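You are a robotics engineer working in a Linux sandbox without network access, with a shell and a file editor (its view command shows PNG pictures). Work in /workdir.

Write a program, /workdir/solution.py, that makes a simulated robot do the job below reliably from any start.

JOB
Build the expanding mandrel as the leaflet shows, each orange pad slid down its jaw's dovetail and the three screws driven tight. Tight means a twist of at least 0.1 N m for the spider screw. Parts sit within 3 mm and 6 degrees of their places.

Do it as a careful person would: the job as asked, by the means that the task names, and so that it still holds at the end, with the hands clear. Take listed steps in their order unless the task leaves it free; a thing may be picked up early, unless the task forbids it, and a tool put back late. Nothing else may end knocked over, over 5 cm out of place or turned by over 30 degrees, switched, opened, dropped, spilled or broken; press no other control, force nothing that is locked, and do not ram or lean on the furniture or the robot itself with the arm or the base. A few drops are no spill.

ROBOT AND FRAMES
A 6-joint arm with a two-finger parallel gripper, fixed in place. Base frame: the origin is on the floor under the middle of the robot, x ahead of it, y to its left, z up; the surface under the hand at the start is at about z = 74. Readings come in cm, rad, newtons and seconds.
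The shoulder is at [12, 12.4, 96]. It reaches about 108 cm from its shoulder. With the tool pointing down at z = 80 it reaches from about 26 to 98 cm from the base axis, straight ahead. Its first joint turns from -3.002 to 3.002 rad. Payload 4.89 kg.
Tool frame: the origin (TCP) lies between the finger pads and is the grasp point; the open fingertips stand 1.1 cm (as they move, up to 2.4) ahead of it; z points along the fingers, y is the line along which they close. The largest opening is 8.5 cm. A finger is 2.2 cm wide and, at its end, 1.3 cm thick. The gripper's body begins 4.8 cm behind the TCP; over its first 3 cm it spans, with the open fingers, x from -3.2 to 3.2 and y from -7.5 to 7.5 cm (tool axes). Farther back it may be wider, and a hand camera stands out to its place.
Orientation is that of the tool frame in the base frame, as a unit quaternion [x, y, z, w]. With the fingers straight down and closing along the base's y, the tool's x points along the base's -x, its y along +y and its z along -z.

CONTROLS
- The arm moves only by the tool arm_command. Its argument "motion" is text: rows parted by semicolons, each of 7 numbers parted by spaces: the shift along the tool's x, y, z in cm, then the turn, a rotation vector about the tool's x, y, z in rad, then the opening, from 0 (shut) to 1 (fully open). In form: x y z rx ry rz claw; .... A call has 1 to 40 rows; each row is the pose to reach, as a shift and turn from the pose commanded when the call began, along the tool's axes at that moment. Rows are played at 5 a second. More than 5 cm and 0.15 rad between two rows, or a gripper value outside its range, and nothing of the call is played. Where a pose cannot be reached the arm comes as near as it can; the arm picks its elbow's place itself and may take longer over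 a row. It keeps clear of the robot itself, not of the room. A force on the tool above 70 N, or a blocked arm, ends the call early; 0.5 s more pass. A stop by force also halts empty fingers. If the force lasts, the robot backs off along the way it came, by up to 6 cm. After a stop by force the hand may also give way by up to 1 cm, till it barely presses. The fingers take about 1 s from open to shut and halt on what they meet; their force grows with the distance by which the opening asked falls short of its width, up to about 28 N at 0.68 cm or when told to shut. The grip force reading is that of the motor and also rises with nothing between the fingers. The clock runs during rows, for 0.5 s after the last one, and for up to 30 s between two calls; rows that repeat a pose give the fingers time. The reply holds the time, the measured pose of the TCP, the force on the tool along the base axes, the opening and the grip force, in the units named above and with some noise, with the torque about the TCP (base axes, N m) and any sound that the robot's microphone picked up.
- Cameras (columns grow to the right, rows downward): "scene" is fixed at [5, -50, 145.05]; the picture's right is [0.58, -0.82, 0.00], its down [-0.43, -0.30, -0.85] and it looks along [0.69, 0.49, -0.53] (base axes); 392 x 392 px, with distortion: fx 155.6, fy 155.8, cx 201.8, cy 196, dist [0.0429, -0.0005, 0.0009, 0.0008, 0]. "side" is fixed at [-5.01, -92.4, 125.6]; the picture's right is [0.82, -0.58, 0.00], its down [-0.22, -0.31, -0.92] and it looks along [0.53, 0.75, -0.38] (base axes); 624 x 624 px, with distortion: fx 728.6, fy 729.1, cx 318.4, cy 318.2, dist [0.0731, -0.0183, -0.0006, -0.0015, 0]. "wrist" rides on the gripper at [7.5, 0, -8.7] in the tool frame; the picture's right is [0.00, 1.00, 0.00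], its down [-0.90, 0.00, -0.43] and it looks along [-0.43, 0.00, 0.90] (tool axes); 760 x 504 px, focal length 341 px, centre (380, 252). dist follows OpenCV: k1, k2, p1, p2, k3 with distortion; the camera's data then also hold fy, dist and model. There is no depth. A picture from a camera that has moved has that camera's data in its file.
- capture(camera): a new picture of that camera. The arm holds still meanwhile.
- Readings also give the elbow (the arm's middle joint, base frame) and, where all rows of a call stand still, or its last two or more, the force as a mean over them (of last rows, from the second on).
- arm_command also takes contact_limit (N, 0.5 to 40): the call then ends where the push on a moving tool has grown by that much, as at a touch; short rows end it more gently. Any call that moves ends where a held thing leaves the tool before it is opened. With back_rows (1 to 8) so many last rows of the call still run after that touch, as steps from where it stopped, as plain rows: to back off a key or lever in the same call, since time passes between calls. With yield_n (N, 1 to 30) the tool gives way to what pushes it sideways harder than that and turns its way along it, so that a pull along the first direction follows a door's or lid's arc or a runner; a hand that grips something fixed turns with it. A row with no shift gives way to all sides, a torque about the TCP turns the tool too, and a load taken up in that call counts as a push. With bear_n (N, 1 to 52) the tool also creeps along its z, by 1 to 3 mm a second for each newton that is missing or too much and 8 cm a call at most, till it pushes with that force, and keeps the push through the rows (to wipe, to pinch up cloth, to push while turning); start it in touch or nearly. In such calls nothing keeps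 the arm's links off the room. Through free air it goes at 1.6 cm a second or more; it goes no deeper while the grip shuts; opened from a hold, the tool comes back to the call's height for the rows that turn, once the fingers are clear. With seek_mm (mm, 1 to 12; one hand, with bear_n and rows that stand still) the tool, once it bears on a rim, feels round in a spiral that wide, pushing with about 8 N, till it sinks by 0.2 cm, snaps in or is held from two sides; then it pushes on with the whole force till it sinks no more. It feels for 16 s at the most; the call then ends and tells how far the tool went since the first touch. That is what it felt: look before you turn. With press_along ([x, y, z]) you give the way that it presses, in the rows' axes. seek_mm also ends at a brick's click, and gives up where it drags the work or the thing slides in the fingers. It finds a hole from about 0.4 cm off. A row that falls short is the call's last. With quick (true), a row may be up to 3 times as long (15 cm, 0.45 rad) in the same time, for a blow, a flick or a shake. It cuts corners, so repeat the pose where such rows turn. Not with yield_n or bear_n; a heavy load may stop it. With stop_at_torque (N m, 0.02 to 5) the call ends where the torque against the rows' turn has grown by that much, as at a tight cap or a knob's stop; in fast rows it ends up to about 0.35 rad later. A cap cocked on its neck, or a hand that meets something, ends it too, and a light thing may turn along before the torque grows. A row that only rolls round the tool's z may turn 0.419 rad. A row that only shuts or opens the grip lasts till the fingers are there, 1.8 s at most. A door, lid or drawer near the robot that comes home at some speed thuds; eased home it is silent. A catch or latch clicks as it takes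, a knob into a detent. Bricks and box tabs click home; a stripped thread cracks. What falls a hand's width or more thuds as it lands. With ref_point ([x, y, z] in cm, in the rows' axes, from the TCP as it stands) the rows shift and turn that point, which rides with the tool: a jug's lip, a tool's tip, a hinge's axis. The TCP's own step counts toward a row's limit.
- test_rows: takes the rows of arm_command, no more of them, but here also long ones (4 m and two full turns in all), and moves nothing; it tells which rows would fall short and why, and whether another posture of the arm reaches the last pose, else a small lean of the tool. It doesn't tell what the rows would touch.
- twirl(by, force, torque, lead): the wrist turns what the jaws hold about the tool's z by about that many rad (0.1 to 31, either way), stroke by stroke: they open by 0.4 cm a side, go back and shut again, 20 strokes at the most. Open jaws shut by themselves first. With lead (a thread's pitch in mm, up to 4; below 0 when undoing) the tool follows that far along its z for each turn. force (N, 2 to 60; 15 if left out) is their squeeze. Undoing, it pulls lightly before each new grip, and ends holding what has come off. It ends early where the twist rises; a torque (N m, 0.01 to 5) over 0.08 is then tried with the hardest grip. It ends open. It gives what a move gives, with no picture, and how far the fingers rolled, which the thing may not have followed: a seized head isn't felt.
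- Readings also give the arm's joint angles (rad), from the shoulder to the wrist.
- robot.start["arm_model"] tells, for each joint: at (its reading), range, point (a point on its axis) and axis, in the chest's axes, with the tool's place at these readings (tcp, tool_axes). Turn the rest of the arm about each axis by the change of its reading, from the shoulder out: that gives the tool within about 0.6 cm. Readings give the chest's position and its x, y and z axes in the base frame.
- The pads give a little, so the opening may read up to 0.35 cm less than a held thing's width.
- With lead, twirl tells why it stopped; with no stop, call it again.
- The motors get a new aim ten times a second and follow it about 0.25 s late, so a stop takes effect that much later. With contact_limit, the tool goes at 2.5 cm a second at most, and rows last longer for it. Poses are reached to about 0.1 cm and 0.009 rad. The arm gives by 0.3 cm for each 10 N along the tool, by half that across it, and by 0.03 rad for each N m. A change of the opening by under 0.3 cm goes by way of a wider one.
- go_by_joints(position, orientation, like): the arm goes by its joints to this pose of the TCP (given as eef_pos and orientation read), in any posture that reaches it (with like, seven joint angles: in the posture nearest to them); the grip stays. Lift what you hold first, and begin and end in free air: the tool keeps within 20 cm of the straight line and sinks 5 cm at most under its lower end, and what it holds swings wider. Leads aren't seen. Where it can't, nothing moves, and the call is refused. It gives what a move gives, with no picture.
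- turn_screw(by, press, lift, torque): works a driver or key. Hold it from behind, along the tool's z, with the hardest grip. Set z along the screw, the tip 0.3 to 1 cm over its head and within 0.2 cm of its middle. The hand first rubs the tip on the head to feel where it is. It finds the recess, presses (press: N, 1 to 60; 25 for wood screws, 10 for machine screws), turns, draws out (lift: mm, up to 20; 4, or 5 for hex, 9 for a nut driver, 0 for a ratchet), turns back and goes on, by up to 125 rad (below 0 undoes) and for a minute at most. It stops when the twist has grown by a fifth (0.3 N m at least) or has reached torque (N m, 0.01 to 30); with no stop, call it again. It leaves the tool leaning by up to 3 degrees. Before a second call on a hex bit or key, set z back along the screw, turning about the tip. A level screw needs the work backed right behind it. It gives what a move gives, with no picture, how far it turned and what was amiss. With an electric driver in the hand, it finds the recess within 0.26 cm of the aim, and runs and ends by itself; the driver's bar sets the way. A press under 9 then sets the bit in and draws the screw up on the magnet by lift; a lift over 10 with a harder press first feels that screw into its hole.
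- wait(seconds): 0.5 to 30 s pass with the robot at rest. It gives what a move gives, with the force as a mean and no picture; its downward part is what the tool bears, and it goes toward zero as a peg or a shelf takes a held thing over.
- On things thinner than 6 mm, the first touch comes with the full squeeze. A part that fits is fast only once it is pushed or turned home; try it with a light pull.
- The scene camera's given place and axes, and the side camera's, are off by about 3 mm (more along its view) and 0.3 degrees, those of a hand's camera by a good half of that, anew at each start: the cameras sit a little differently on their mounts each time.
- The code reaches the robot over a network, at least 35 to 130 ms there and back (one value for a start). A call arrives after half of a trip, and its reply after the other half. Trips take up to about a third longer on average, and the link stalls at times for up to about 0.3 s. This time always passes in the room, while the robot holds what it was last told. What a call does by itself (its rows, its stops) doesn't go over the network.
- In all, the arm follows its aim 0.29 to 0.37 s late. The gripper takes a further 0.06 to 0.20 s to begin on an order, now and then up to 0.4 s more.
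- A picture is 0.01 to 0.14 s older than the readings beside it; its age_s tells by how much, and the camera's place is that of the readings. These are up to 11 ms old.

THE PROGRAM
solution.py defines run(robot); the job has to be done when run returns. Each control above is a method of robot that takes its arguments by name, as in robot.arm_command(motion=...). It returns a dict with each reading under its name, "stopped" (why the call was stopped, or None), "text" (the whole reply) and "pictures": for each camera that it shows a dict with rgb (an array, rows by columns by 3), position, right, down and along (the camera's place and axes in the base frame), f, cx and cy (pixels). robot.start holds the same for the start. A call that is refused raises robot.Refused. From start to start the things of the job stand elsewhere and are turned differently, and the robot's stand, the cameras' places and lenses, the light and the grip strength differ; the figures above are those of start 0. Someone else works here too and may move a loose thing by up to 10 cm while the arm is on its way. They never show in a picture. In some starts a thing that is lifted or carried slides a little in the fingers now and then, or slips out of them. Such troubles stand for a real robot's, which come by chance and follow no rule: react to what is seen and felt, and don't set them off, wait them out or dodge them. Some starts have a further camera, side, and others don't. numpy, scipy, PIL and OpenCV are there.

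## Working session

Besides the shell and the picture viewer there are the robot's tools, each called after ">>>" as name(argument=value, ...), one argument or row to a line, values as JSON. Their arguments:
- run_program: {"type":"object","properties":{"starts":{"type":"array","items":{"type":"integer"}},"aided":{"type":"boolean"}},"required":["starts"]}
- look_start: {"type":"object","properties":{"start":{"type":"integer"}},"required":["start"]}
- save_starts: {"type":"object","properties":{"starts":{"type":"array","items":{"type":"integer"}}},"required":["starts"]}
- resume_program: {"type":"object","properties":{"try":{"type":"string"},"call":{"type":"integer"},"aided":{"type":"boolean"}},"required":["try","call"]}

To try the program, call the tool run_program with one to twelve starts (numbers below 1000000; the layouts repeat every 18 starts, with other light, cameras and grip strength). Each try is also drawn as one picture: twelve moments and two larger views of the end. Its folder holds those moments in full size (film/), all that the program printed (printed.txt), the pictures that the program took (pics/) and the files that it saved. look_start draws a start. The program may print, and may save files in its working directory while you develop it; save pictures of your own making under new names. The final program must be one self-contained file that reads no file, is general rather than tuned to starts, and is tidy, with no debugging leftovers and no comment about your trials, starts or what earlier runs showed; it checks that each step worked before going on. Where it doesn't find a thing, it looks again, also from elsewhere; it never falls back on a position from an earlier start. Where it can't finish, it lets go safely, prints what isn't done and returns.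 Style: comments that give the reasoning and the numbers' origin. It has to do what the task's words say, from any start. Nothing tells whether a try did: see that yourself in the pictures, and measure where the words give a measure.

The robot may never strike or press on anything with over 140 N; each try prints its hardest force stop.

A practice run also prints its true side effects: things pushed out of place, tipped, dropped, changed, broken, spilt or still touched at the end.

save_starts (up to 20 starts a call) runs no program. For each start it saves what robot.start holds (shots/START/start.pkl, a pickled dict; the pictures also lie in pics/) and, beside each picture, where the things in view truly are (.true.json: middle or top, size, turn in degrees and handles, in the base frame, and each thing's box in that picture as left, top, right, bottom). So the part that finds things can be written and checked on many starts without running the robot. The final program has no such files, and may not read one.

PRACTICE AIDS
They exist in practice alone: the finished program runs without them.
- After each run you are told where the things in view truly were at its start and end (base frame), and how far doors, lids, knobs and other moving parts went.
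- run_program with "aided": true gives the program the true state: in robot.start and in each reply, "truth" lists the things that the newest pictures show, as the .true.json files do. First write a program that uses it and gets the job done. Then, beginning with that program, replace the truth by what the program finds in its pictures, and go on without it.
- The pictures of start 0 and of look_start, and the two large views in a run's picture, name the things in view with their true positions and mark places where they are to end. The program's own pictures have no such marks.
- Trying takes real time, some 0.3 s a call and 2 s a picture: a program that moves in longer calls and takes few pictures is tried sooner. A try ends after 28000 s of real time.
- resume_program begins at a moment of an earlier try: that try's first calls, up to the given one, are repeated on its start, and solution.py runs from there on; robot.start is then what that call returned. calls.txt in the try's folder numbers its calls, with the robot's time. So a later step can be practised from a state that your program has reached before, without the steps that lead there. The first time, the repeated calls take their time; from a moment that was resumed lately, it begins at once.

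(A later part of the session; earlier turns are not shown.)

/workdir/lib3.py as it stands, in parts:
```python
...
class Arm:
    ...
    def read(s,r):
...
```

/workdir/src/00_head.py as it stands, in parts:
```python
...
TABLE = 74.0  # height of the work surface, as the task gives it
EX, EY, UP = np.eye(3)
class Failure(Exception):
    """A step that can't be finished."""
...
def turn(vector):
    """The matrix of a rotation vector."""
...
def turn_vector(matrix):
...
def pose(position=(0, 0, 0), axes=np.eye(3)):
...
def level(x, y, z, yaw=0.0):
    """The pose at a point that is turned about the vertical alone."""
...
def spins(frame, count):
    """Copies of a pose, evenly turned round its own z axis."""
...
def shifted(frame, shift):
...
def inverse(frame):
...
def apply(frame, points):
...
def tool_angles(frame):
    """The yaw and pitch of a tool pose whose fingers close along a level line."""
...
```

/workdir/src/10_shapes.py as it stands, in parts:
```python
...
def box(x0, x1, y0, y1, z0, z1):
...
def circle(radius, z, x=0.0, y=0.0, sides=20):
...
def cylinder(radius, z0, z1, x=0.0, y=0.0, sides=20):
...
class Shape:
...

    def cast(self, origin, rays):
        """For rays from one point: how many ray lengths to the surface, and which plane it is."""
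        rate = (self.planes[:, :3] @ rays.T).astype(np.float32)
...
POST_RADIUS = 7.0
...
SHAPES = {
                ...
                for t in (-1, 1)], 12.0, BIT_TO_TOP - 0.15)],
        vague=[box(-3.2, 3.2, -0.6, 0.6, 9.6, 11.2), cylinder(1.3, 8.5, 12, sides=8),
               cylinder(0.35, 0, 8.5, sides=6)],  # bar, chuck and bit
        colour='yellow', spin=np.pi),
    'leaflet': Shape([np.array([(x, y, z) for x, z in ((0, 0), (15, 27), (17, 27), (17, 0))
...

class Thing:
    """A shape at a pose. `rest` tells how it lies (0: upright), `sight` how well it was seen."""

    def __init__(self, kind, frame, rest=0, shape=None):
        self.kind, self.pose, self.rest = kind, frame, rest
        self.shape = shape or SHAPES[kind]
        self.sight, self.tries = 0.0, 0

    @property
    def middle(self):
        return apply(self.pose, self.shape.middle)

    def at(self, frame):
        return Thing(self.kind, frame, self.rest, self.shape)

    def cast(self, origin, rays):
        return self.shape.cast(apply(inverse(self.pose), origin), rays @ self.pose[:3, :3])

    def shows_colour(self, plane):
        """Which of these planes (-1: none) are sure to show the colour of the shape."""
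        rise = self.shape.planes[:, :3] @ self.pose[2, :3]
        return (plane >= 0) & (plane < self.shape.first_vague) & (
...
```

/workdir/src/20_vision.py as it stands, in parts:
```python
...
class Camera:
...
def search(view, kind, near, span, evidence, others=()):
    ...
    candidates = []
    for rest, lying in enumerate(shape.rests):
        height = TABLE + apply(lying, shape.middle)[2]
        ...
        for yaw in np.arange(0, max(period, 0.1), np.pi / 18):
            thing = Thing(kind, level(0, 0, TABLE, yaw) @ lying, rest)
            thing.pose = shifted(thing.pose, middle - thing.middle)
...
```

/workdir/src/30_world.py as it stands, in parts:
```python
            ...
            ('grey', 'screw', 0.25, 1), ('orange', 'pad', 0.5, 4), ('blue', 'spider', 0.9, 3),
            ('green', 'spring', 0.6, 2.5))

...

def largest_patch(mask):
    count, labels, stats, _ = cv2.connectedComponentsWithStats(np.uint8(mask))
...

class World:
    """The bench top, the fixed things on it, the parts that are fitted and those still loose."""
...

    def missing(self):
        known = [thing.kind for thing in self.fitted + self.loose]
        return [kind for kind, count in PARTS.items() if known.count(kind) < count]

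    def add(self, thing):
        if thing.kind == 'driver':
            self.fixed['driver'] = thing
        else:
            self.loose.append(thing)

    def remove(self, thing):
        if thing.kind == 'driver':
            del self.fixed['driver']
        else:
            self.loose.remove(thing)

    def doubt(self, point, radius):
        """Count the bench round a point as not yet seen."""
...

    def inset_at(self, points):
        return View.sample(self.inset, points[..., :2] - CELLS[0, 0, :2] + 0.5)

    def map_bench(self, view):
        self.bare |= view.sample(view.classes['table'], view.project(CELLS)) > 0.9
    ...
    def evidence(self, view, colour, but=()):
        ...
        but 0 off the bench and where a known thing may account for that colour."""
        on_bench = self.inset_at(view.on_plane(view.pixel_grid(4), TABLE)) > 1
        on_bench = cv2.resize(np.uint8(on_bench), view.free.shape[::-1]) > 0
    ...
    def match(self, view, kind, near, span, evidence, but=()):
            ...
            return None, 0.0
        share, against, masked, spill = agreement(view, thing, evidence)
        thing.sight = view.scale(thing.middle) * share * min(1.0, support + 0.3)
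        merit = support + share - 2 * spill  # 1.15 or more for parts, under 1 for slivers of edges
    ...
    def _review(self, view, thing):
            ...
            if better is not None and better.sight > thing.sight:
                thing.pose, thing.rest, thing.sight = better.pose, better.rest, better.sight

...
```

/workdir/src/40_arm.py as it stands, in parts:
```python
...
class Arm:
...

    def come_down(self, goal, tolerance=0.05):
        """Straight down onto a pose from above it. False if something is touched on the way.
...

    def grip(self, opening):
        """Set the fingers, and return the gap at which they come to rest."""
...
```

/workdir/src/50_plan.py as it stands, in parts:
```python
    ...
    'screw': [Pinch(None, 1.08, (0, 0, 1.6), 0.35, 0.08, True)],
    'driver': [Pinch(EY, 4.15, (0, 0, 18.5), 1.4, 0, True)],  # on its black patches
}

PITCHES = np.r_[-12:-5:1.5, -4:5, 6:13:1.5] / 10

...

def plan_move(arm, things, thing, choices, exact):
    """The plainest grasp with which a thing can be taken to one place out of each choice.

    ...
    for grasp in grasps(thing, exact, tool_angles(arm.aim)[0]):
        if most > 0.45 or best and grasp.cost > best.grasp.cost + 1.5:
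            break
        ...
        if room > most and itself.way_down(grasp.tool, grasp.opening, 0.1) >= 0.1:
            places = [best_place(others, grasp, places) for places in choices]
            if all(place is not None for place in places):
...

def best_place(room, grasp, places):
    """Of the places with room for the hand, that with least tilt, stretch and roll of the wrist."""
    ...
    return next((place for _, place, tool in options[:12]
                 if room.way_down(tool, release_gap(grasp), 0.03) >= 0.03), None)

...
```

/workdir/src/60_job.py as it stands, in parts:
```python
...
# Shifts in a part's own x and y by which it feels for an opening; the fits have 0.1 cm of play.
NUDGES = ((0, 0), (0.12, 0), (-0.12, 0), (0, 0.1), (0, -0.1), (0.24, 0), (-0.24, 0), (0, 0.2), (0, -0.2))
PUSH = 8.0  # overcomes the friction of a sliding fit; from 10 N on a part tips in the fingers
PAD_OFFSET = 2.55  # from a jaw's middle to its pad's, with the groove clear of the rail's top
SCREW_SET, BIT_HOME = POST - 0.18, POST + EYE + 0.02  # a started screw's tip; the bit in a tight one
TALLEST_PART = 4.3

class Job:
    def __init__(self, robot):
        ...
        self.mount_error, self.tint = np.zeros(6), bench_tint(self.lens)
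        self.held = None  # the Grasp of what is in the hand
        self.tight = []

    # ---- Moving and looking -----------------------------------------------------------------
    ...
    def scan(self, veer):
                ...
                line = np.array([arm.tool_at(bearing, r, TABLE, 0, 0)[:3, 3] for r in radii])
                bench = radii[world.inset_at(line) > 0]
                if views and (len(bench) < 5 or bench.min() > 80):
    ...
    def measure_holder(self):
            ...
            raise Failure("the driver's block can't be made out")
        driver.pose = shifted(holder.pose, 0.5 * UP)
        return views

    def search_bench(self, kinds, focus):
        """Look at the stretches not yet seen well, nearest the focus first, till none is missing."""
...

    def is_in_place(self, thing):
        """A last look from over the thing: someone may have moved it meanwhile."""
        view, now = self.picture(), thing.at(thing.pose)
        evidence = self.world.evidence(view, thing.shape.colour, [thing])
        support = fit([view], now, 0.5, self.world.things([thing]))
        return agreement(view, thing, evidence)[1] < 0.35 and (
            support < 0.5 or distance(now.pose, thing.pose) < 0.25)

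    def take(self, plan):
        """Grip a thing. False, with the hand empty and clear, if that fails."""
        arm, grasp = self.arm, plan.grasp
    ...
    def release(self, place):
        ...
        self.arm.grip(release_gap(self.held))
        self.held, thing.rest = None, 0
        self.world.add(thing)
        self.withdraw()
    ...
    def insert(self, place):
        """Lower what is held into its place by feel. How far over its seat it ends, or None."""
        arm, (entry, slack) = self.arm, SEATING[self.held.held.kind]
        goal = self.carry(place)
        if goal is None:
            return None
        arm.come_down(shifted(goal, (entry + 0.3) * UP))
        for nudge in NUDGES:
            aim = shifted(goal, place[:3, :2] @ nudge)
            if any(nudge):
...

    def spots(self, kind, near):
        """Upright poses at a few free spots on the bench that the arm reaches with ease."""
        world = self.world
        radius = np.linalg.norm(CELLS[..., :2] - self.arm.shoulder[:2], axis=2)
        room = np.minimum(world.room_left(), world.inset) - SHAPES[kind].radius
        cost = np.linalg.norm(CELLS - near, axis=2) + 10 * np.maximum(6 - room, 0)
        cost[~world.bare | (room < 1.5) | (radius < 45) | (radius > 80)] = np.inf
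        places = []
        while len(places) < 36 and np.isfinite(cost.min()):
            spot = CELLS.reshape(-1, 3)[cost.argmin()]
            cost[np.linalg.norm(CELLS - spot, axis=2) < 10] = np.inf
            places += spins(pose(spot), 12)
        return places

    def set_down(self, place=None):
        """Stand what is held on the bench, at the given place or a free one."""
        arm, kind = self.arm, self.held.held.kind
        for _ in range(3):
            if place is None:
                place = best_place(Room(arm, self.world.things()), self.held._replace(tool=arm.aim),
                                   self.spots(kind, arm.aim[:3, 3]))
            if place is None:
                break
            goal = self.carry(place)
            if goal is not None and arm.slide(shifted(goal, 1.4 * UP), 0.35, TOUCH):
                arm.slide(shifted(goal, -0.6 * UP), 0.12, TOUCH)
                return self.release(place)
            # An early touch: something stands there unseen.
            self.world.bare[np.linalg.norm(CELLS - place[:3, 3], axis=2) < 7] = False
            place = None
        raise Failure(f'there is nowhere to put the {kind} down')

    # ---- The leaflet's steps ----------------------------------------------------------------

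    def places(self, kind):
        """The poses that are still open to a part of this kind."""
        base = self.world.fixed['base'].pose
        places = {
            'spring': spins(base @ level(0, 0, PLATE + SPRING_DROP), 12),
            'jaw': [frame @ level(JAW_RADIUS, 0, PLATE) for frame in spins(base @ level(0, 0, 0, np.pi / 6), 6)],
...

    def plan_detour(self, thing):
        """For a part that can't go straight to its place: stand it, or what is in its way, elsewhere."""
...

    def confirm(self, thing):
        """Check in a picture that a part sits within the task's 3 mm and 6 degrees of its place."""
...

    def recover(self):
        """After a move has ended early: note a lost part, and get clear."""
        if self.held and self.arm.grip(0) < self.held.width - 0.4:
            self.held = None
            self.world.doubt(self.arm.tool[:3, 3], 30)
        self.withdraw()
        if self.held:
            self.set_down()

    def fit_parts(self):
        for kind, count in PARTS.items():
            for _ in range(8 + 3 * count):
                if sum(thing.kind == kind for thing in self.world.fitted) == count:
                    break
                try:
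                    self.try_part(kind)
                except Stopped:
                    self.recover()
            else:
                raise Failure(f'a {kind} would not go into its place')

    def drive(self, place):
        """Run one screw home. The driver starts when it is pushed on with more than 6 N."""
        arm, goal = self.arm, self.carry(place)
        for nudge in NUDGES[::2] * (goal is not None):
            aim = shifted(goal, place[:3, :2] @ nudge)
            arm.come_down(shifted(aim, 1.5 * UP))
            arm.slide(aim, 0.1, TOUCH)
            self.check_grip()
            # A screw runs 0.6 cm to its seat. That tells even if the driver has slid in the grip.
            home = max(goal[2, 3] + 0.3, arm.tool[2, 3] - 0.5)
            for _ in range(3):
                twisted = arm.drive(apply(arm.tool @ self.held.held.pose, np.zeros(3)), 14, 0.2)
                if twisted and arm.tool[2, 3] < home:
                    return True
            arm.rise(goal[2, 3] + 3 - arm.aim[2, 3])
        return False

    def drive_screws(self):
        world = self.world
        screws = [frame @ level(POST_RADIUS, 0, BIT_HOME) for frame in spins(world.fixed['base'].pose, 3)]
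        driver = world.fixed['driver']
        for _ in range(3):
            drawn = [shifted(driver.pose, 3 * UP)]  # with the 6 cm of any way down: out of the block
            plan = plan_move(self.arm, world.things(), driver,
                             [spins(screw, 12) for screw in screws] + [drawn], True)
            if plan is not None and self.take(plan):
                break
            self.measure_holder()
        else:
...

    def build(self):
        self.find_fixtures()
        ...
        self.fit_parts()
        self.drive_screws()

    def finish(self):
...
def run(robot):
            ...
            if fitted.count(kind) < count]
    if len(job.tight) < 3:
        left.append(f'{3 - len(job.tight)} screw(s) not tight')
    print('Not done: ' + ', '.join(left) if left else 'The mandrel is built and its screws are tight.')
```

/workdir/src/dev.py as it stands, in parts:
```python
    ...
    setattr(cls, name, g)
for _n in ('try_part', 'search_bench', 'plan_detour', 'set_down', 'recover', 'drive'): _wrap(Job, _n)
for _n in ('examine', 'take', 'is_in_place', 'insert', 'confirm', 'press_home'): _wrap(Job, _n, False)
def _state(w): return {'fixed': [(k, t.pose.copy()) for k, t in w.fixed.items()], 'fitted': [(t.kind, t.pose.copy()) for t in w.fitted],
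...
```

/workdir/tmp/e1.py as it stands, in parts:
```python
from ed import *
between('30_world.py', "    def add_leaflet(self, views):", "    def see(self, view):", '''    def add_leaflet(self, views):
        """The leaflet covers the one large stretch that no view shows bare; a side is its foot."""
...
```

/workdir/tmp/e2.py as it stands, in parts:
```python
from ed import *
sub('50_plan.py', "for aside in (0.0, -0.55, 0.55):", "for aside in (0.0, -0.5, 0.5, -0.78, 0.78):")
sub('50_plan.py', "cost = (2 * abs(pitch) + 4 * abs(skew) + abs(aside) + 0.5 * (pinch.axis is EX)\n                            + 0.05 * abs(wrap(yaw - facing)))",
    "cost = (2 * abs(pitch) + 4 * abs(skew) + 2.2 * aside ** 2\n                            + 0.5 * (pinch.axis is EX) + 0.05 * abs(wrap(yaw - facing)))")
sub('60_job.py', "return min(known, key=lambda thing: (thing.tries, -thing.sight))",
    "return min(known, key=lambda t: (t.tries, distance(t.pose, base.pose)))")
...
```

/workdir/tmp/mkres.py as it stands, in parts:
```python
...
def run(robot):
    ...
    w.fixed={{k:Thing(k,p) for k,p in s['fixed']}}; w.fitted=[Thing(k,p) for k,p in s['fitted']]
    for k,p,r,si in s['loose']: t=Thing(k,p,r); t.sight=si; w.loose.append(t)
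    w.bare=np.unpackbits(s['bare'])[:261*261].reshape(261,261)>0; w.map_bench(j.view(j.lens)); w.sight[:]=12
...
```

```bash
cd /workdir/tmp; cat > e3.py <<'EOF'
from ed import *
# --- rest as a property
between('10_shapes.py', "class Thing:", "    def cast(self, origin, rays):\n        return self.shape.cast", '''class Thing:
    """A shape at a pose. `sight` tells how well it was seen, `tries` how often it was tackled."""

    def __init__(self, kind, frame, shape=None):
        self.kind, self.pose, self.shape = kind, frame, shape or SHAPES[kind]
        self.sight, self.tries = 0.0, 0

    @property
    def middle(self):
        return apply(self.pose, self.shape.middle)

    @property
    def rest(self):
        """The number of the way in which it lies; 0 is upright."""
        return np.argmax([rest[2, :3] @ self.pose[2, :3] - 0.3 * (k == 0)
                          for k, rest in enumerate(self.shape.rests)])

    def at(self, frame):
        return Thing(self.kind, frame, self.shape)

''')
sub('10_shapes.py', """        vague=[box(-3.2, 3.2, -0.6, 0.6, 9.6, 11.2), cylinder(1.3, 8.5, 12, sides=8),
               cylinder(0.35, 0, 8.5, sides=6)],  # bar, chuck and bit
        colour='yellow', spin=np.pi),""", """        vague=[box(-3.2, 2.1, -0.6, 0.6, 9.6, 11.2), cylinder(1.3, 8.5, 12, sides=8),
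               cylinder(0.35, 0, 8.5, sides=6)],  # bar, chuck and bit
        colour='yellow', downs=(-UP, EX)),  # lying on -x would push the bar's red end in""")
sub('20_vision.py', "    for rest, lying in enumerate(shape.rests):", "    for lying in shape.rests:")
sub('20_vision.py', "level(0, 0, TABLE, yaw) @ lying, rest)", "level(0, 0, TABLE, yaw) @ lying)")
sub('30_world.py', "thing.pose, thing.rest, thing.sight = better.pose, better.rest, better.sight", "thing.pose, thing.sight = better.pose, better.sight")
sub('30_world.py', "('green', 'spring', 0.6, 2.5))", "('green', 'spring', 0.6, 2.5), ('yellow', 'driver', 1.2, 4))")
between('30_world.py', "    def missing(self):", "    def doubt(self", '''    def missing(self):
        known = [thing.kind for thing in self.things()]
        return [kind for kind, count in {**PARTS, 'driver': 1}.items() if known.count(kind) < count]

    def add(self, thing):
        if thing.kind == 'driver' and not thing.rest:
            self.fixed['driver'] = thing
        else:
            self.loose.append(thing)

    def remove(self, thing):
        if thing in self.loose:
            self.loose.remove(thing)
        else:
            del self.fixed[thing.kind]

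''')
sub('30_world.py', """        share, against, masked, spill = agreement(view, thing, evidence)
        thing.sight""", """        if kind == 'driver':
            turn_driver([view], thing, 4)
        share, against, masked, spill = agreement(view, thing, evidence)
        thing.sight""")
sub('30_world.py', "class World:", '''def turn_driver(views, driver, ways):
    """Of that many turns about its length, take the one that has the bar's red end right."""
    def redness(frame):
        end = apply(frame, box(-2.9, -2.2, -0.3, 0.3, 10, 10.8))
        return sum(view.sample(view.classes['orange'], view.project(end)).sum() for view in views)

    driver.pose = max(spins(driver.pose, ways), key=redness)


class World:''')
# --- steering on a point
between('40_arm.py', "    def come_down(self", "    def grip(self", '''    def come_down(self, goal, tolerance=0.05, point=(0, 0, 0)):
        """Straight down onto a pose from above it. False if something is touched on the way.

        Friction leaves the arm up to 0.3 cm off after a long move but under 0.1 cm after a short
        one, so the error of a point that rides with the tool is steered out in short steps.
        """
        def is_true():
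            return np.linalg.norm((apply(self.tool, point) - apply(goal, point))[:2]) < tolerance

        top = self.aim[2, 3] - goal[2, 3]
        heights = [h for h in (top - 0.4, top - 0.8) if h > 0.7] + [0.4] * int(top > 0.5)
        for index, height in enumerate(heights + [0, 0.2, 0, 0.2, 0]):
            if index and height and is_true():
                continue
            if index:
                error = turn_vector(self.tool[:3, :3] @ self.aim[:3, :3].T)
                axes = turn(0.5 * error) @ self.aim[:3, :3]
                spot = 0.3 * apply(self.aim, point) + 0.7 * apply(self.tool, point)
                self.aim = pose(spot - axes @ point, axes)
            drop = self.aim[2, 3] - goal[2, 3] - height
            if not self.slide(shifted(goal, height * UP), 0.35 if drop > 1 else 0.15, TOUCH):
                return False
            if height == 0 and is_true():
                break
        return True

''')
sub('50_plan.py', "    'driver': [Pinch(EY, 4.15, (0, 0, 18.5), 1.4, 0, True)],  # on its black patches",
"    'driver': [Pinch(EY, 4.15, (0, 0, 18.5), 1.4, 0.5, True),  # on its black patches\n               Pinch(EX, 4.45, (0, 0, 18.5), 1.4, 0.5, True)],")
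sub('50_plan.py', "def plan_move(arm, things, thing, choices, exact):", "def plan_move(arm, things, thing, choices, exact, least=0.03):")
sub('50_plan.py', "places = [best_place(others, grasp, places) for places in choices]", "places = [best_place(others, grasp, places, least) for places in choices]")
sub('50_plan.py', "def best_place(room, grasp, places):", "def best_place(room, grasp, places, least):")
sub('50_plan.py', "release_gap(grasp), 0.03) >= 0.03), None)", "release_gap(grasp), least) >= least), None)")
sub('dev.py', "def plan_move(arm, things, thing, choices, exact):\n    t0 = _tm.process_time(); r = _pm(arm, things, thing, choices, exact)", "def plan_move(arm, things, thing, *a):\n    t0 = _tm.process_time(); r = _pm(arm, things, thing, *a)")
sub('dev.py', "'recover', 'drive')", "'recover', 'drive', 'stand_driver', 'find_driver')")
sub('dev.py', "'confirm', 'press_home')", "'confirm', 'press_home', 'find_recess')")
# --- job
sub('60_job.py', "        self.tight = []\n", "        self.driver_home = None  # the driver's pose in its block\n        self.slack = [0, 1, 2]  # the posts whose screws are yet to be driven\n")
sub('60_job.py', "        driver.pose = shifted(holder.pose, 0.5 * UP)\n        return views", "        driver.pose = shifted(holder.pose, 0.5 * UP)\n        turn_driver(views, driver, 2)\n        self.driver_home = driver.pose\n        return views")
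between('60_job.py', "    def is_in_place(self, thing):", "    def take(self", '''    def is_in_place(self, thing):
        """A last look from over the thing: someone may have moved it meanwhile."""
        view, now = self.picture(), thing.at(thing.pose)
        evidence = self.world.evidence(view, thing.shape.colour, [thing])
        support = fit([view], now, 0.5, self.world.things([thing]))
        spot = PINCHES[thing.kind][0].spot
        return agreement(view, thing, evidence)[1] < 0.35 and (
            support < 0.5 or np.linalg.norm(apply(now.pose, spot) - apply(thing.pose, spot)) < 0.25)

''')
sub('60_job.py', "        self.held, thing.rest = None, 0\n", "        self.held = None\n")
sub('60_job.py', """        arm.come_down(shifted(goal, (entry + 0.3) * UP))
        for nudge in NUDGES:
            aim = shifted(goal, place[:3, :2] @ nudge)""", """        arm.come_down(shifted(goal, (entry + 0.3) * UP), point=held.pose[:3, 3])
        for nudge in NUDGES * (2.5 if held.kind == 'driver' else 1):  # its tip is 18 cm from the grip
            aim = shifted(goal, place[:3, :2] @ nudge)""")
sub('60_job.py', "        arm, (entry, slack) = self.arm, SEATING[self.held.held.kind]\n", "        arm, held = self.arm, self.held.held\n        entry, slack = SEATING[held.kind]\n")
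between('60_job.py', "NUDGES = (", "PUSH = 8.0", '''NUDGES = np.array([(0, 0), (0.12, 0), (-0.12, 0), (0, 0.1), (0, -0.1),
                   (0.24, 0), (-0.24, 0), (0, 0.2), (0, -0.2)])
# Where the bit feels for a screw's recess, which takes it from within 0.18 cm.
PROBES = np.vstack([np.zeros(3), circle(0.15, 0, sides=4), np.zeros(3), circle(0.3, 0, sides=6)])
''')
between('60_job.py', "    def spots(self, kind, near):", "    # ---- The leaflet's steps", '''    def spots(self, kind, near):
        """Poses at a few free spots on the bench that the arm reaches with ease.

        A part is stood upright; the driver is laid on its side.
        """
        world, shape = self.world, SHAPES[kind]
        rest = shape.rests[kind == 'driver']
        radius = np.linalg.norm(CELLS[..., :2] - self.arm.shoulder[:2], axis=2)
        room = np.minimum(world.room_left(), world.inset) * world.bare
        cost = np.linalg.norm(CELLS - near, axis=2) + 10 * np.maximum(shape.radius + 6 - room, 0)
        cost[(room < 3) | (radius < 45) | (radius > 80)] = np.inf
        places = []
        while len(places) < 36 and np.isfinite(cost.min()):
            spot = CELLS.reshape(-1, 3)[cost.argmin()]
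            cost[np.linalg.norm(CELLS - spot, axis=2) < 10] = np.inf
            places += [frame @ rest for frame in spins(pose(spot), 12)
                       if on_map(room, apply(frame @ rest, shape.skeleton)).min() > 2]
        return places

    def set_down(self, place=None):
        """Put what is held on the bench, at the given place or a free one."""
        arm, kind = self.arm, self.held.held.kind
        for _ in range(3):
            if place is None:
                place = best_place(Room(arm, self.world.things()), self.held._replace(tool=arm.aim),
                                   self.spots(kind, arm.aim[:3, 3]), AMPLE)
            if place is None:
                break
            goal = self.carry(place)
            if goal is not None and arm.slide(shifted(goal, 1.4 * UP), 0.35, TOUCH):
                arm.slide(shifted(goal, -0.6 * UP), 0.12, TOUCH)
                self.check_grip()
                return self.release(place)
            # An early touch: something stands there unseen.
            self.world.bare[np.linalg.norm(CELLS - place[:3, 3], axis=2) < 7] = False
            place = None
        raise Failure(f'there is nowhere to put the {kind} down')

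''')
sub('50_plan.py', "PITCHES = ", "AMPLE = 0.45  # room round the hand that covers all errors of pictures, models and arm\nPITCHES = ")
sub('50_plan.py', "if most > 0.45 or best", "if most > AMPLE or best")
sub('30_world.py', """    def inset_at(self, points):
        return View.sample(self.inset, points[..., :2] - CELLS[0, 0, :2] + 0.5)

""", "")
sub('30_world.py', "self.inset_at(view.on_plane", "on_map(self.inset, view.on_plane")
sub('60_job.py', "world.inset_at(line)", "on_map(world.inset, line)")
sub('30_world.py', "def largest_patch(mask):", '''def on_map(values, points):
    """The values of a map of the bench under these points."""
    return View.sample(values, points[..., :2] - CELLS[0, 0, :2] + 0.5)


def largest_patch(mask):''')
between('60_job.py', "    def plan_detour(self, thing):", "    def confirm(self", '''    def plan_aside(self, thing, but=()):
        """A plan to put a thing on a free spot, as if the things in `but` were not there."""
        choices = [self.spots(thing.kind, thing.middle)]
        if thing.kind == 'driver':
            choices.append([self.drawn_driver()])
        return plan_move(self.arm, self.world.things(but), thing, choices, thing.kind == 'driver', AMPLE)

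    def plan_detour(self, thing):
        """For a part that can't go straight to its place: put it, or what is in its way, aside."""
        world, plan = self.world, self.plan_aside(thing)
        parts = [other for other in world.loose if other.kind in PARTS and other is not thing]
        for movable in (parts, parts + [t for t in world.fixed.values() if t.kind == 'driver']):
            wish = None if plan else self.plan_aside(thing, movable)
            for other in movable if wish else ():
                room = Room(self.arm, [other], 0).way_down(wish.grasp.tool, wish.grasp.opening, AMPLE)
                if room < AMPLE and not plan and (other not in parts or self.examine(other)):
                    plan = self.plan_aside(other)
        return plan

''')
between('60_job.py', "    def recover(self):", "    def fit_parts(self", '''    def recover(self):
        """After a move has ended early: note what is lost, get clear, and put down what is held."""
        lost = self.held and self.arm.grip(0) < self.held.width - 0.4 and self.held.held.kind
        if lost:
            self.held = None
            self.world.doubt(self.arm.tool[:3, 3], 30)
        if lost == 'driver':
            self.find_driver()
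        self.withdraw()
        if self.held and self.held.held.kind == 'driver':
            self.return_driver()
        elif self.held:
            self.set_down()

    def persist(self, step, is_done, tries, trouble):
        """Repeat a step, with a recovery from each mishap, till its aim is reached."""
        mishap = False
        for _ in range(tries):
            try:
                if mishap:
                    self.recover()
                    mishap = False
                if is_done():
                    return
                step()
            except Stopped:
                mishap = True
        if mishap or not is_done():
            raise Failure(trouble)

''')
between('60_job.py', "    def fit_parts(self", "    def build(self", '''    def fit_parts(self):
        for kind, count in PARTS.items():
            self.persist(lambda: self.try_part(kind),
                         lambda: [thing.kind for thing in self.world.fitted].count(kind) == count,
                         10 + 4 * count, f'a {kind} would not go into its place')

    # ---- The driver -------------------------------------------------------------------------

    def drawn_driver(self):
        """A place that, with the 6 cm of any way down, has the bit clear of the block."""
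        return shifted(self.driver_home, 3 * UP)

    def find_driver(self):
        """A driver that slips out early drops back into its block; if not, it counts as missing."""
        world, driver = self.world, Thing('driver', self.driver_home)
        world.add(driver)
        self.arm.grip(FULLY_OPEN)
        view = self.look_at(driver, [])
        if view is None or agreement(view, driver, world.evidence(view, 'yellow', [driver]))[0] < 0.3:
            world.remove(driver)

    def return_driver(self):
        if self.insert(self.driver_home) is None:
            self.set_down()
        else:
            self.release(self.driver_home)

    def stand_driver(self):
        """Bring a driver that lies on the bench back into its block."""
        driver = self.choose('driver')
        if self.examine(driver):
            choices = [[self.driver_home], [self.drawn_driver()]]
            plan = plan_move(self.arm, self.world.things(), driver, choices, True)
            if plan is not None and self.take(plan):
                self.return_driver()

    def find_recess(self, goal):
        """Touch a screw's head, too lightly to start the driver, till the bit is in the recess.

        The recess is 0.15 to 0.3 cm deep. If the first touch isn't at the height that is due,
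        the highest one stands for the head's top: the driver may have slid in the grip.
        """
        arm, tip, heights = self.arm, self.held.held.pose[:3, 3], []
        for probe in (*PROBES, *PROBES):
            aim = shifted(goal, probe)
            arm.come_down(shifted(aim, 1.8 * UP), point=tip)
            arm.slide(shifted(aim, -0.2 * UP), 0.08, 2.0)
            self.check_grip()
            height = (apply(arm.tool, tip) - apply(goal, tip))[2]
            if 0.11 < max(heights, default=HEAD_TOP) - height < 0.36:
                return True
            heights.append(height)
            arm.rise(goal[2, 3] + 2.4 - arm.aim[2, 3])
        return False

    def drive(self, place):
        """Run one screw home. The driver starts when it is pushed on with more than 6 N."""
        arm, goal = self.arm, self.carry(place)
        for _ in range(3):
            if goal is None or not self.find_recess(goal):
                break
            # A screw runs 0.6 cm to its seat; a twist that comes sooner would be a jam.
            home = max(goal[2, 3] + 0.3, arm.tool[2, 3] - 0.45)
            for _ in range(2):
                # The stop is set at twice the 0.1 N m that the task asks for.
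                twisted = arm.drive(apply(arm.tool @ self.held.held.pose, np.zeros(3)), 14, 0.2)
                if twisted and arm.tool[2, 3] < home:
                    return True
            arm.rise(goal[2, 3] + 3 - arm.aim[2, 3])
        return False

    def use_driver(self):
        """One try at driving the slack screws, from the block and back: it centres the bit."""
        world, posts = self.world, list(self.slack)
        if 'driver' not in world.fixed:
            return self.stand_driver()
        frames = spins(world.fixed['base'].pose, 3)
        choices = [spins(frames[k] @ level(POST_RADIUS, 0, BIT_HOME), 12) for k in posts]
        plan = plan_move(self.arm, world.things(), world.fixed['driver'],
                         choices + [[self.drawn_driver()]], True)
        if plan is None or not self.take(plan):
            self.measure_holder()
            return
        for post, place in zip(posts, plan.places):
            if self.drive(place):
                self.slack.remove(post)
        self.return_driver()

''')
sub('60_job.py', "        self.drive_screws()\n", """        self.persist(self.use_driver, lambda: not self.slack and 'driver' in self.world.fixed,
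                     10, 'the screws would not all be driven, and the driver put back')
""")
sub('60_job.py', "TALLEST_PART = 4.3", "HEAD_TOP = 0.9  # how far over BIT_HOME the bit is when it rests on top of a started screw\nTALLEST_PART = 4.3")
sub('60_job.py', """    if len(job.tight) < 3:
        left.append(f'{3 - len(job.tight)} screw(s) not tight')
""", """    if job.slack:
        left.append(f'{len(job.slack)} screw(s) not tight')
    if job.driver_home is not None and 'driver' not in job.world.fixed:
        left.append('the driver is not in its block')
""")
EOF
python3 e3.py; sed -i 's/t=Thing(k,p,r);/t=Thing(k,p);/' t1.py mkres.py; cat > t24.py <<'EOF'
exec(open('t22.py').read())
for n in (6,14):
    v,j,w,t=case(n); d=w.fixed['driver']; l=w.fixed['leaflet']
    d.pose=max(spins(d.pose,2),key=lambda f:f[:3,0]@l.pose[:3,0]); j.driver_home=d.pose; j.examine=lambda t:True
    a=time.time(); p=j.plan_detour(t); print(n,'%.1fs'%(time.time()-a),p and (p.thing.kind,p.grasp.cost,np.round(tool_angles(p.grasp.tool),2),p.places[0][:3,3]))
    tool=p.places[0]@inverse(p.grasp.held.pose); print(' place tool',j.arm.stance(tool),j.arm.posture(tool)[0])
    w.remove(d); j.held=p.grasp; j.arm.gap=4.15; j.arm.aim=p.grasp.tool; h=j.hover(j.arm.aim); a=time.time(); r=j.airspace().route(h,j.hover(tool),*j.hand()); print(' route',h[2,3]-j.arm.aim[2,3],r and np.array([j.arm.stance(c) for c in r]).round(2),'%.1fs'%(time.time()-a))
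    j.held=None; d2=d.at(p.places[0]); w.add(d2); print(d2.rest, d2 in w.loose)
    a=time.time(); q=plan_move(j.arm,w.things(),d2,[[j.driver_home],[j.drawn_driver()]],True); print(' back',q and (q.grasp.cost,np.round(tool_angles(q.grasp.tool),2),np.round(tool_angles(j.driver_home@inverse(q.grasp.held.pose)),2)),'%.1fs'%(time.time()-a))
EOF
python3 t24.py
```

```text
6 10.1s ('driver', np.float64(0.8769620392939479), array([-2.36,  0.4 ]), array([60.487, 40.495, 76.2  ]))
 place tool [ 0.905 72.678 76.522 -1.047 -1.171] [ 0.995  1.238  0.77   1.187  2.533 -0.652]
 route 8.25 [[  0.21  91.69 104.    -2.36   0.4 ]
 [  0.21  76.69 104.    -2.36   0.  ]
 [  0.91  57.68 104.    -1.05   0.  ]
 [  0.91  72.68 104.    -1.05  -1.17]
 [  0.91  72.68  82.52  -1.05  -1.17]] 1.5s
1 True
 back (np.float64(0.06551013811214355), array([-1.05,  0.  ]), array([-2.36,  1.57])) 0.1s
14 6.9s ('driver', np.float64(0.8001810595922441), array([-1.57,  0.4 ]), array([-31.505,  69.487,  76.2  ]))
 place tool [ 1.905 63.373 76.522  2.618 -1.171] [1.325 0.982 2.079 3.637 0.483 2.202]
 route 8.25 [[  1.09  80.65 102.01  -1.57   0.  ]
 [  1.91  48.37 101.     2.62   0.  ]
 [  1.91  63.37 101.     2.62  -1.17]
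 [  1.91  63.37  82.52   2.62  -1.17]] 1.2s
1 True
 back (np.float64(0.10463290019765088), array([2.62, 0.  ]), array([-1.57,  1.57])) 0.1s
```

```bash
cd /workdir; ls; wc -l src/*; cat build.sh
```

```text
body.py
build.sh
lib2.py
lib3.py
lib_motion.py
pics
runs
shots
solution.py
src
start0
tmp
xlib.py
   96 src/00_head.py
  243 src/10_shapes.py
  320 src/20_vision.py
  239 src/30_world.py
  163 src/40_arm.py
  235 src/50_plan.py
  566 src/60_job.py
   80 src/dev.py
 1942 total
#!/bin/sh
cd /workdir; cat src/[0-8]*.py > solution.py; [ "$1" = dev ] && cat src/dev.py >> solution.py; python3 -c "import ast;ast.parse(open('solution.py').read())"; wc -l solution.py
```

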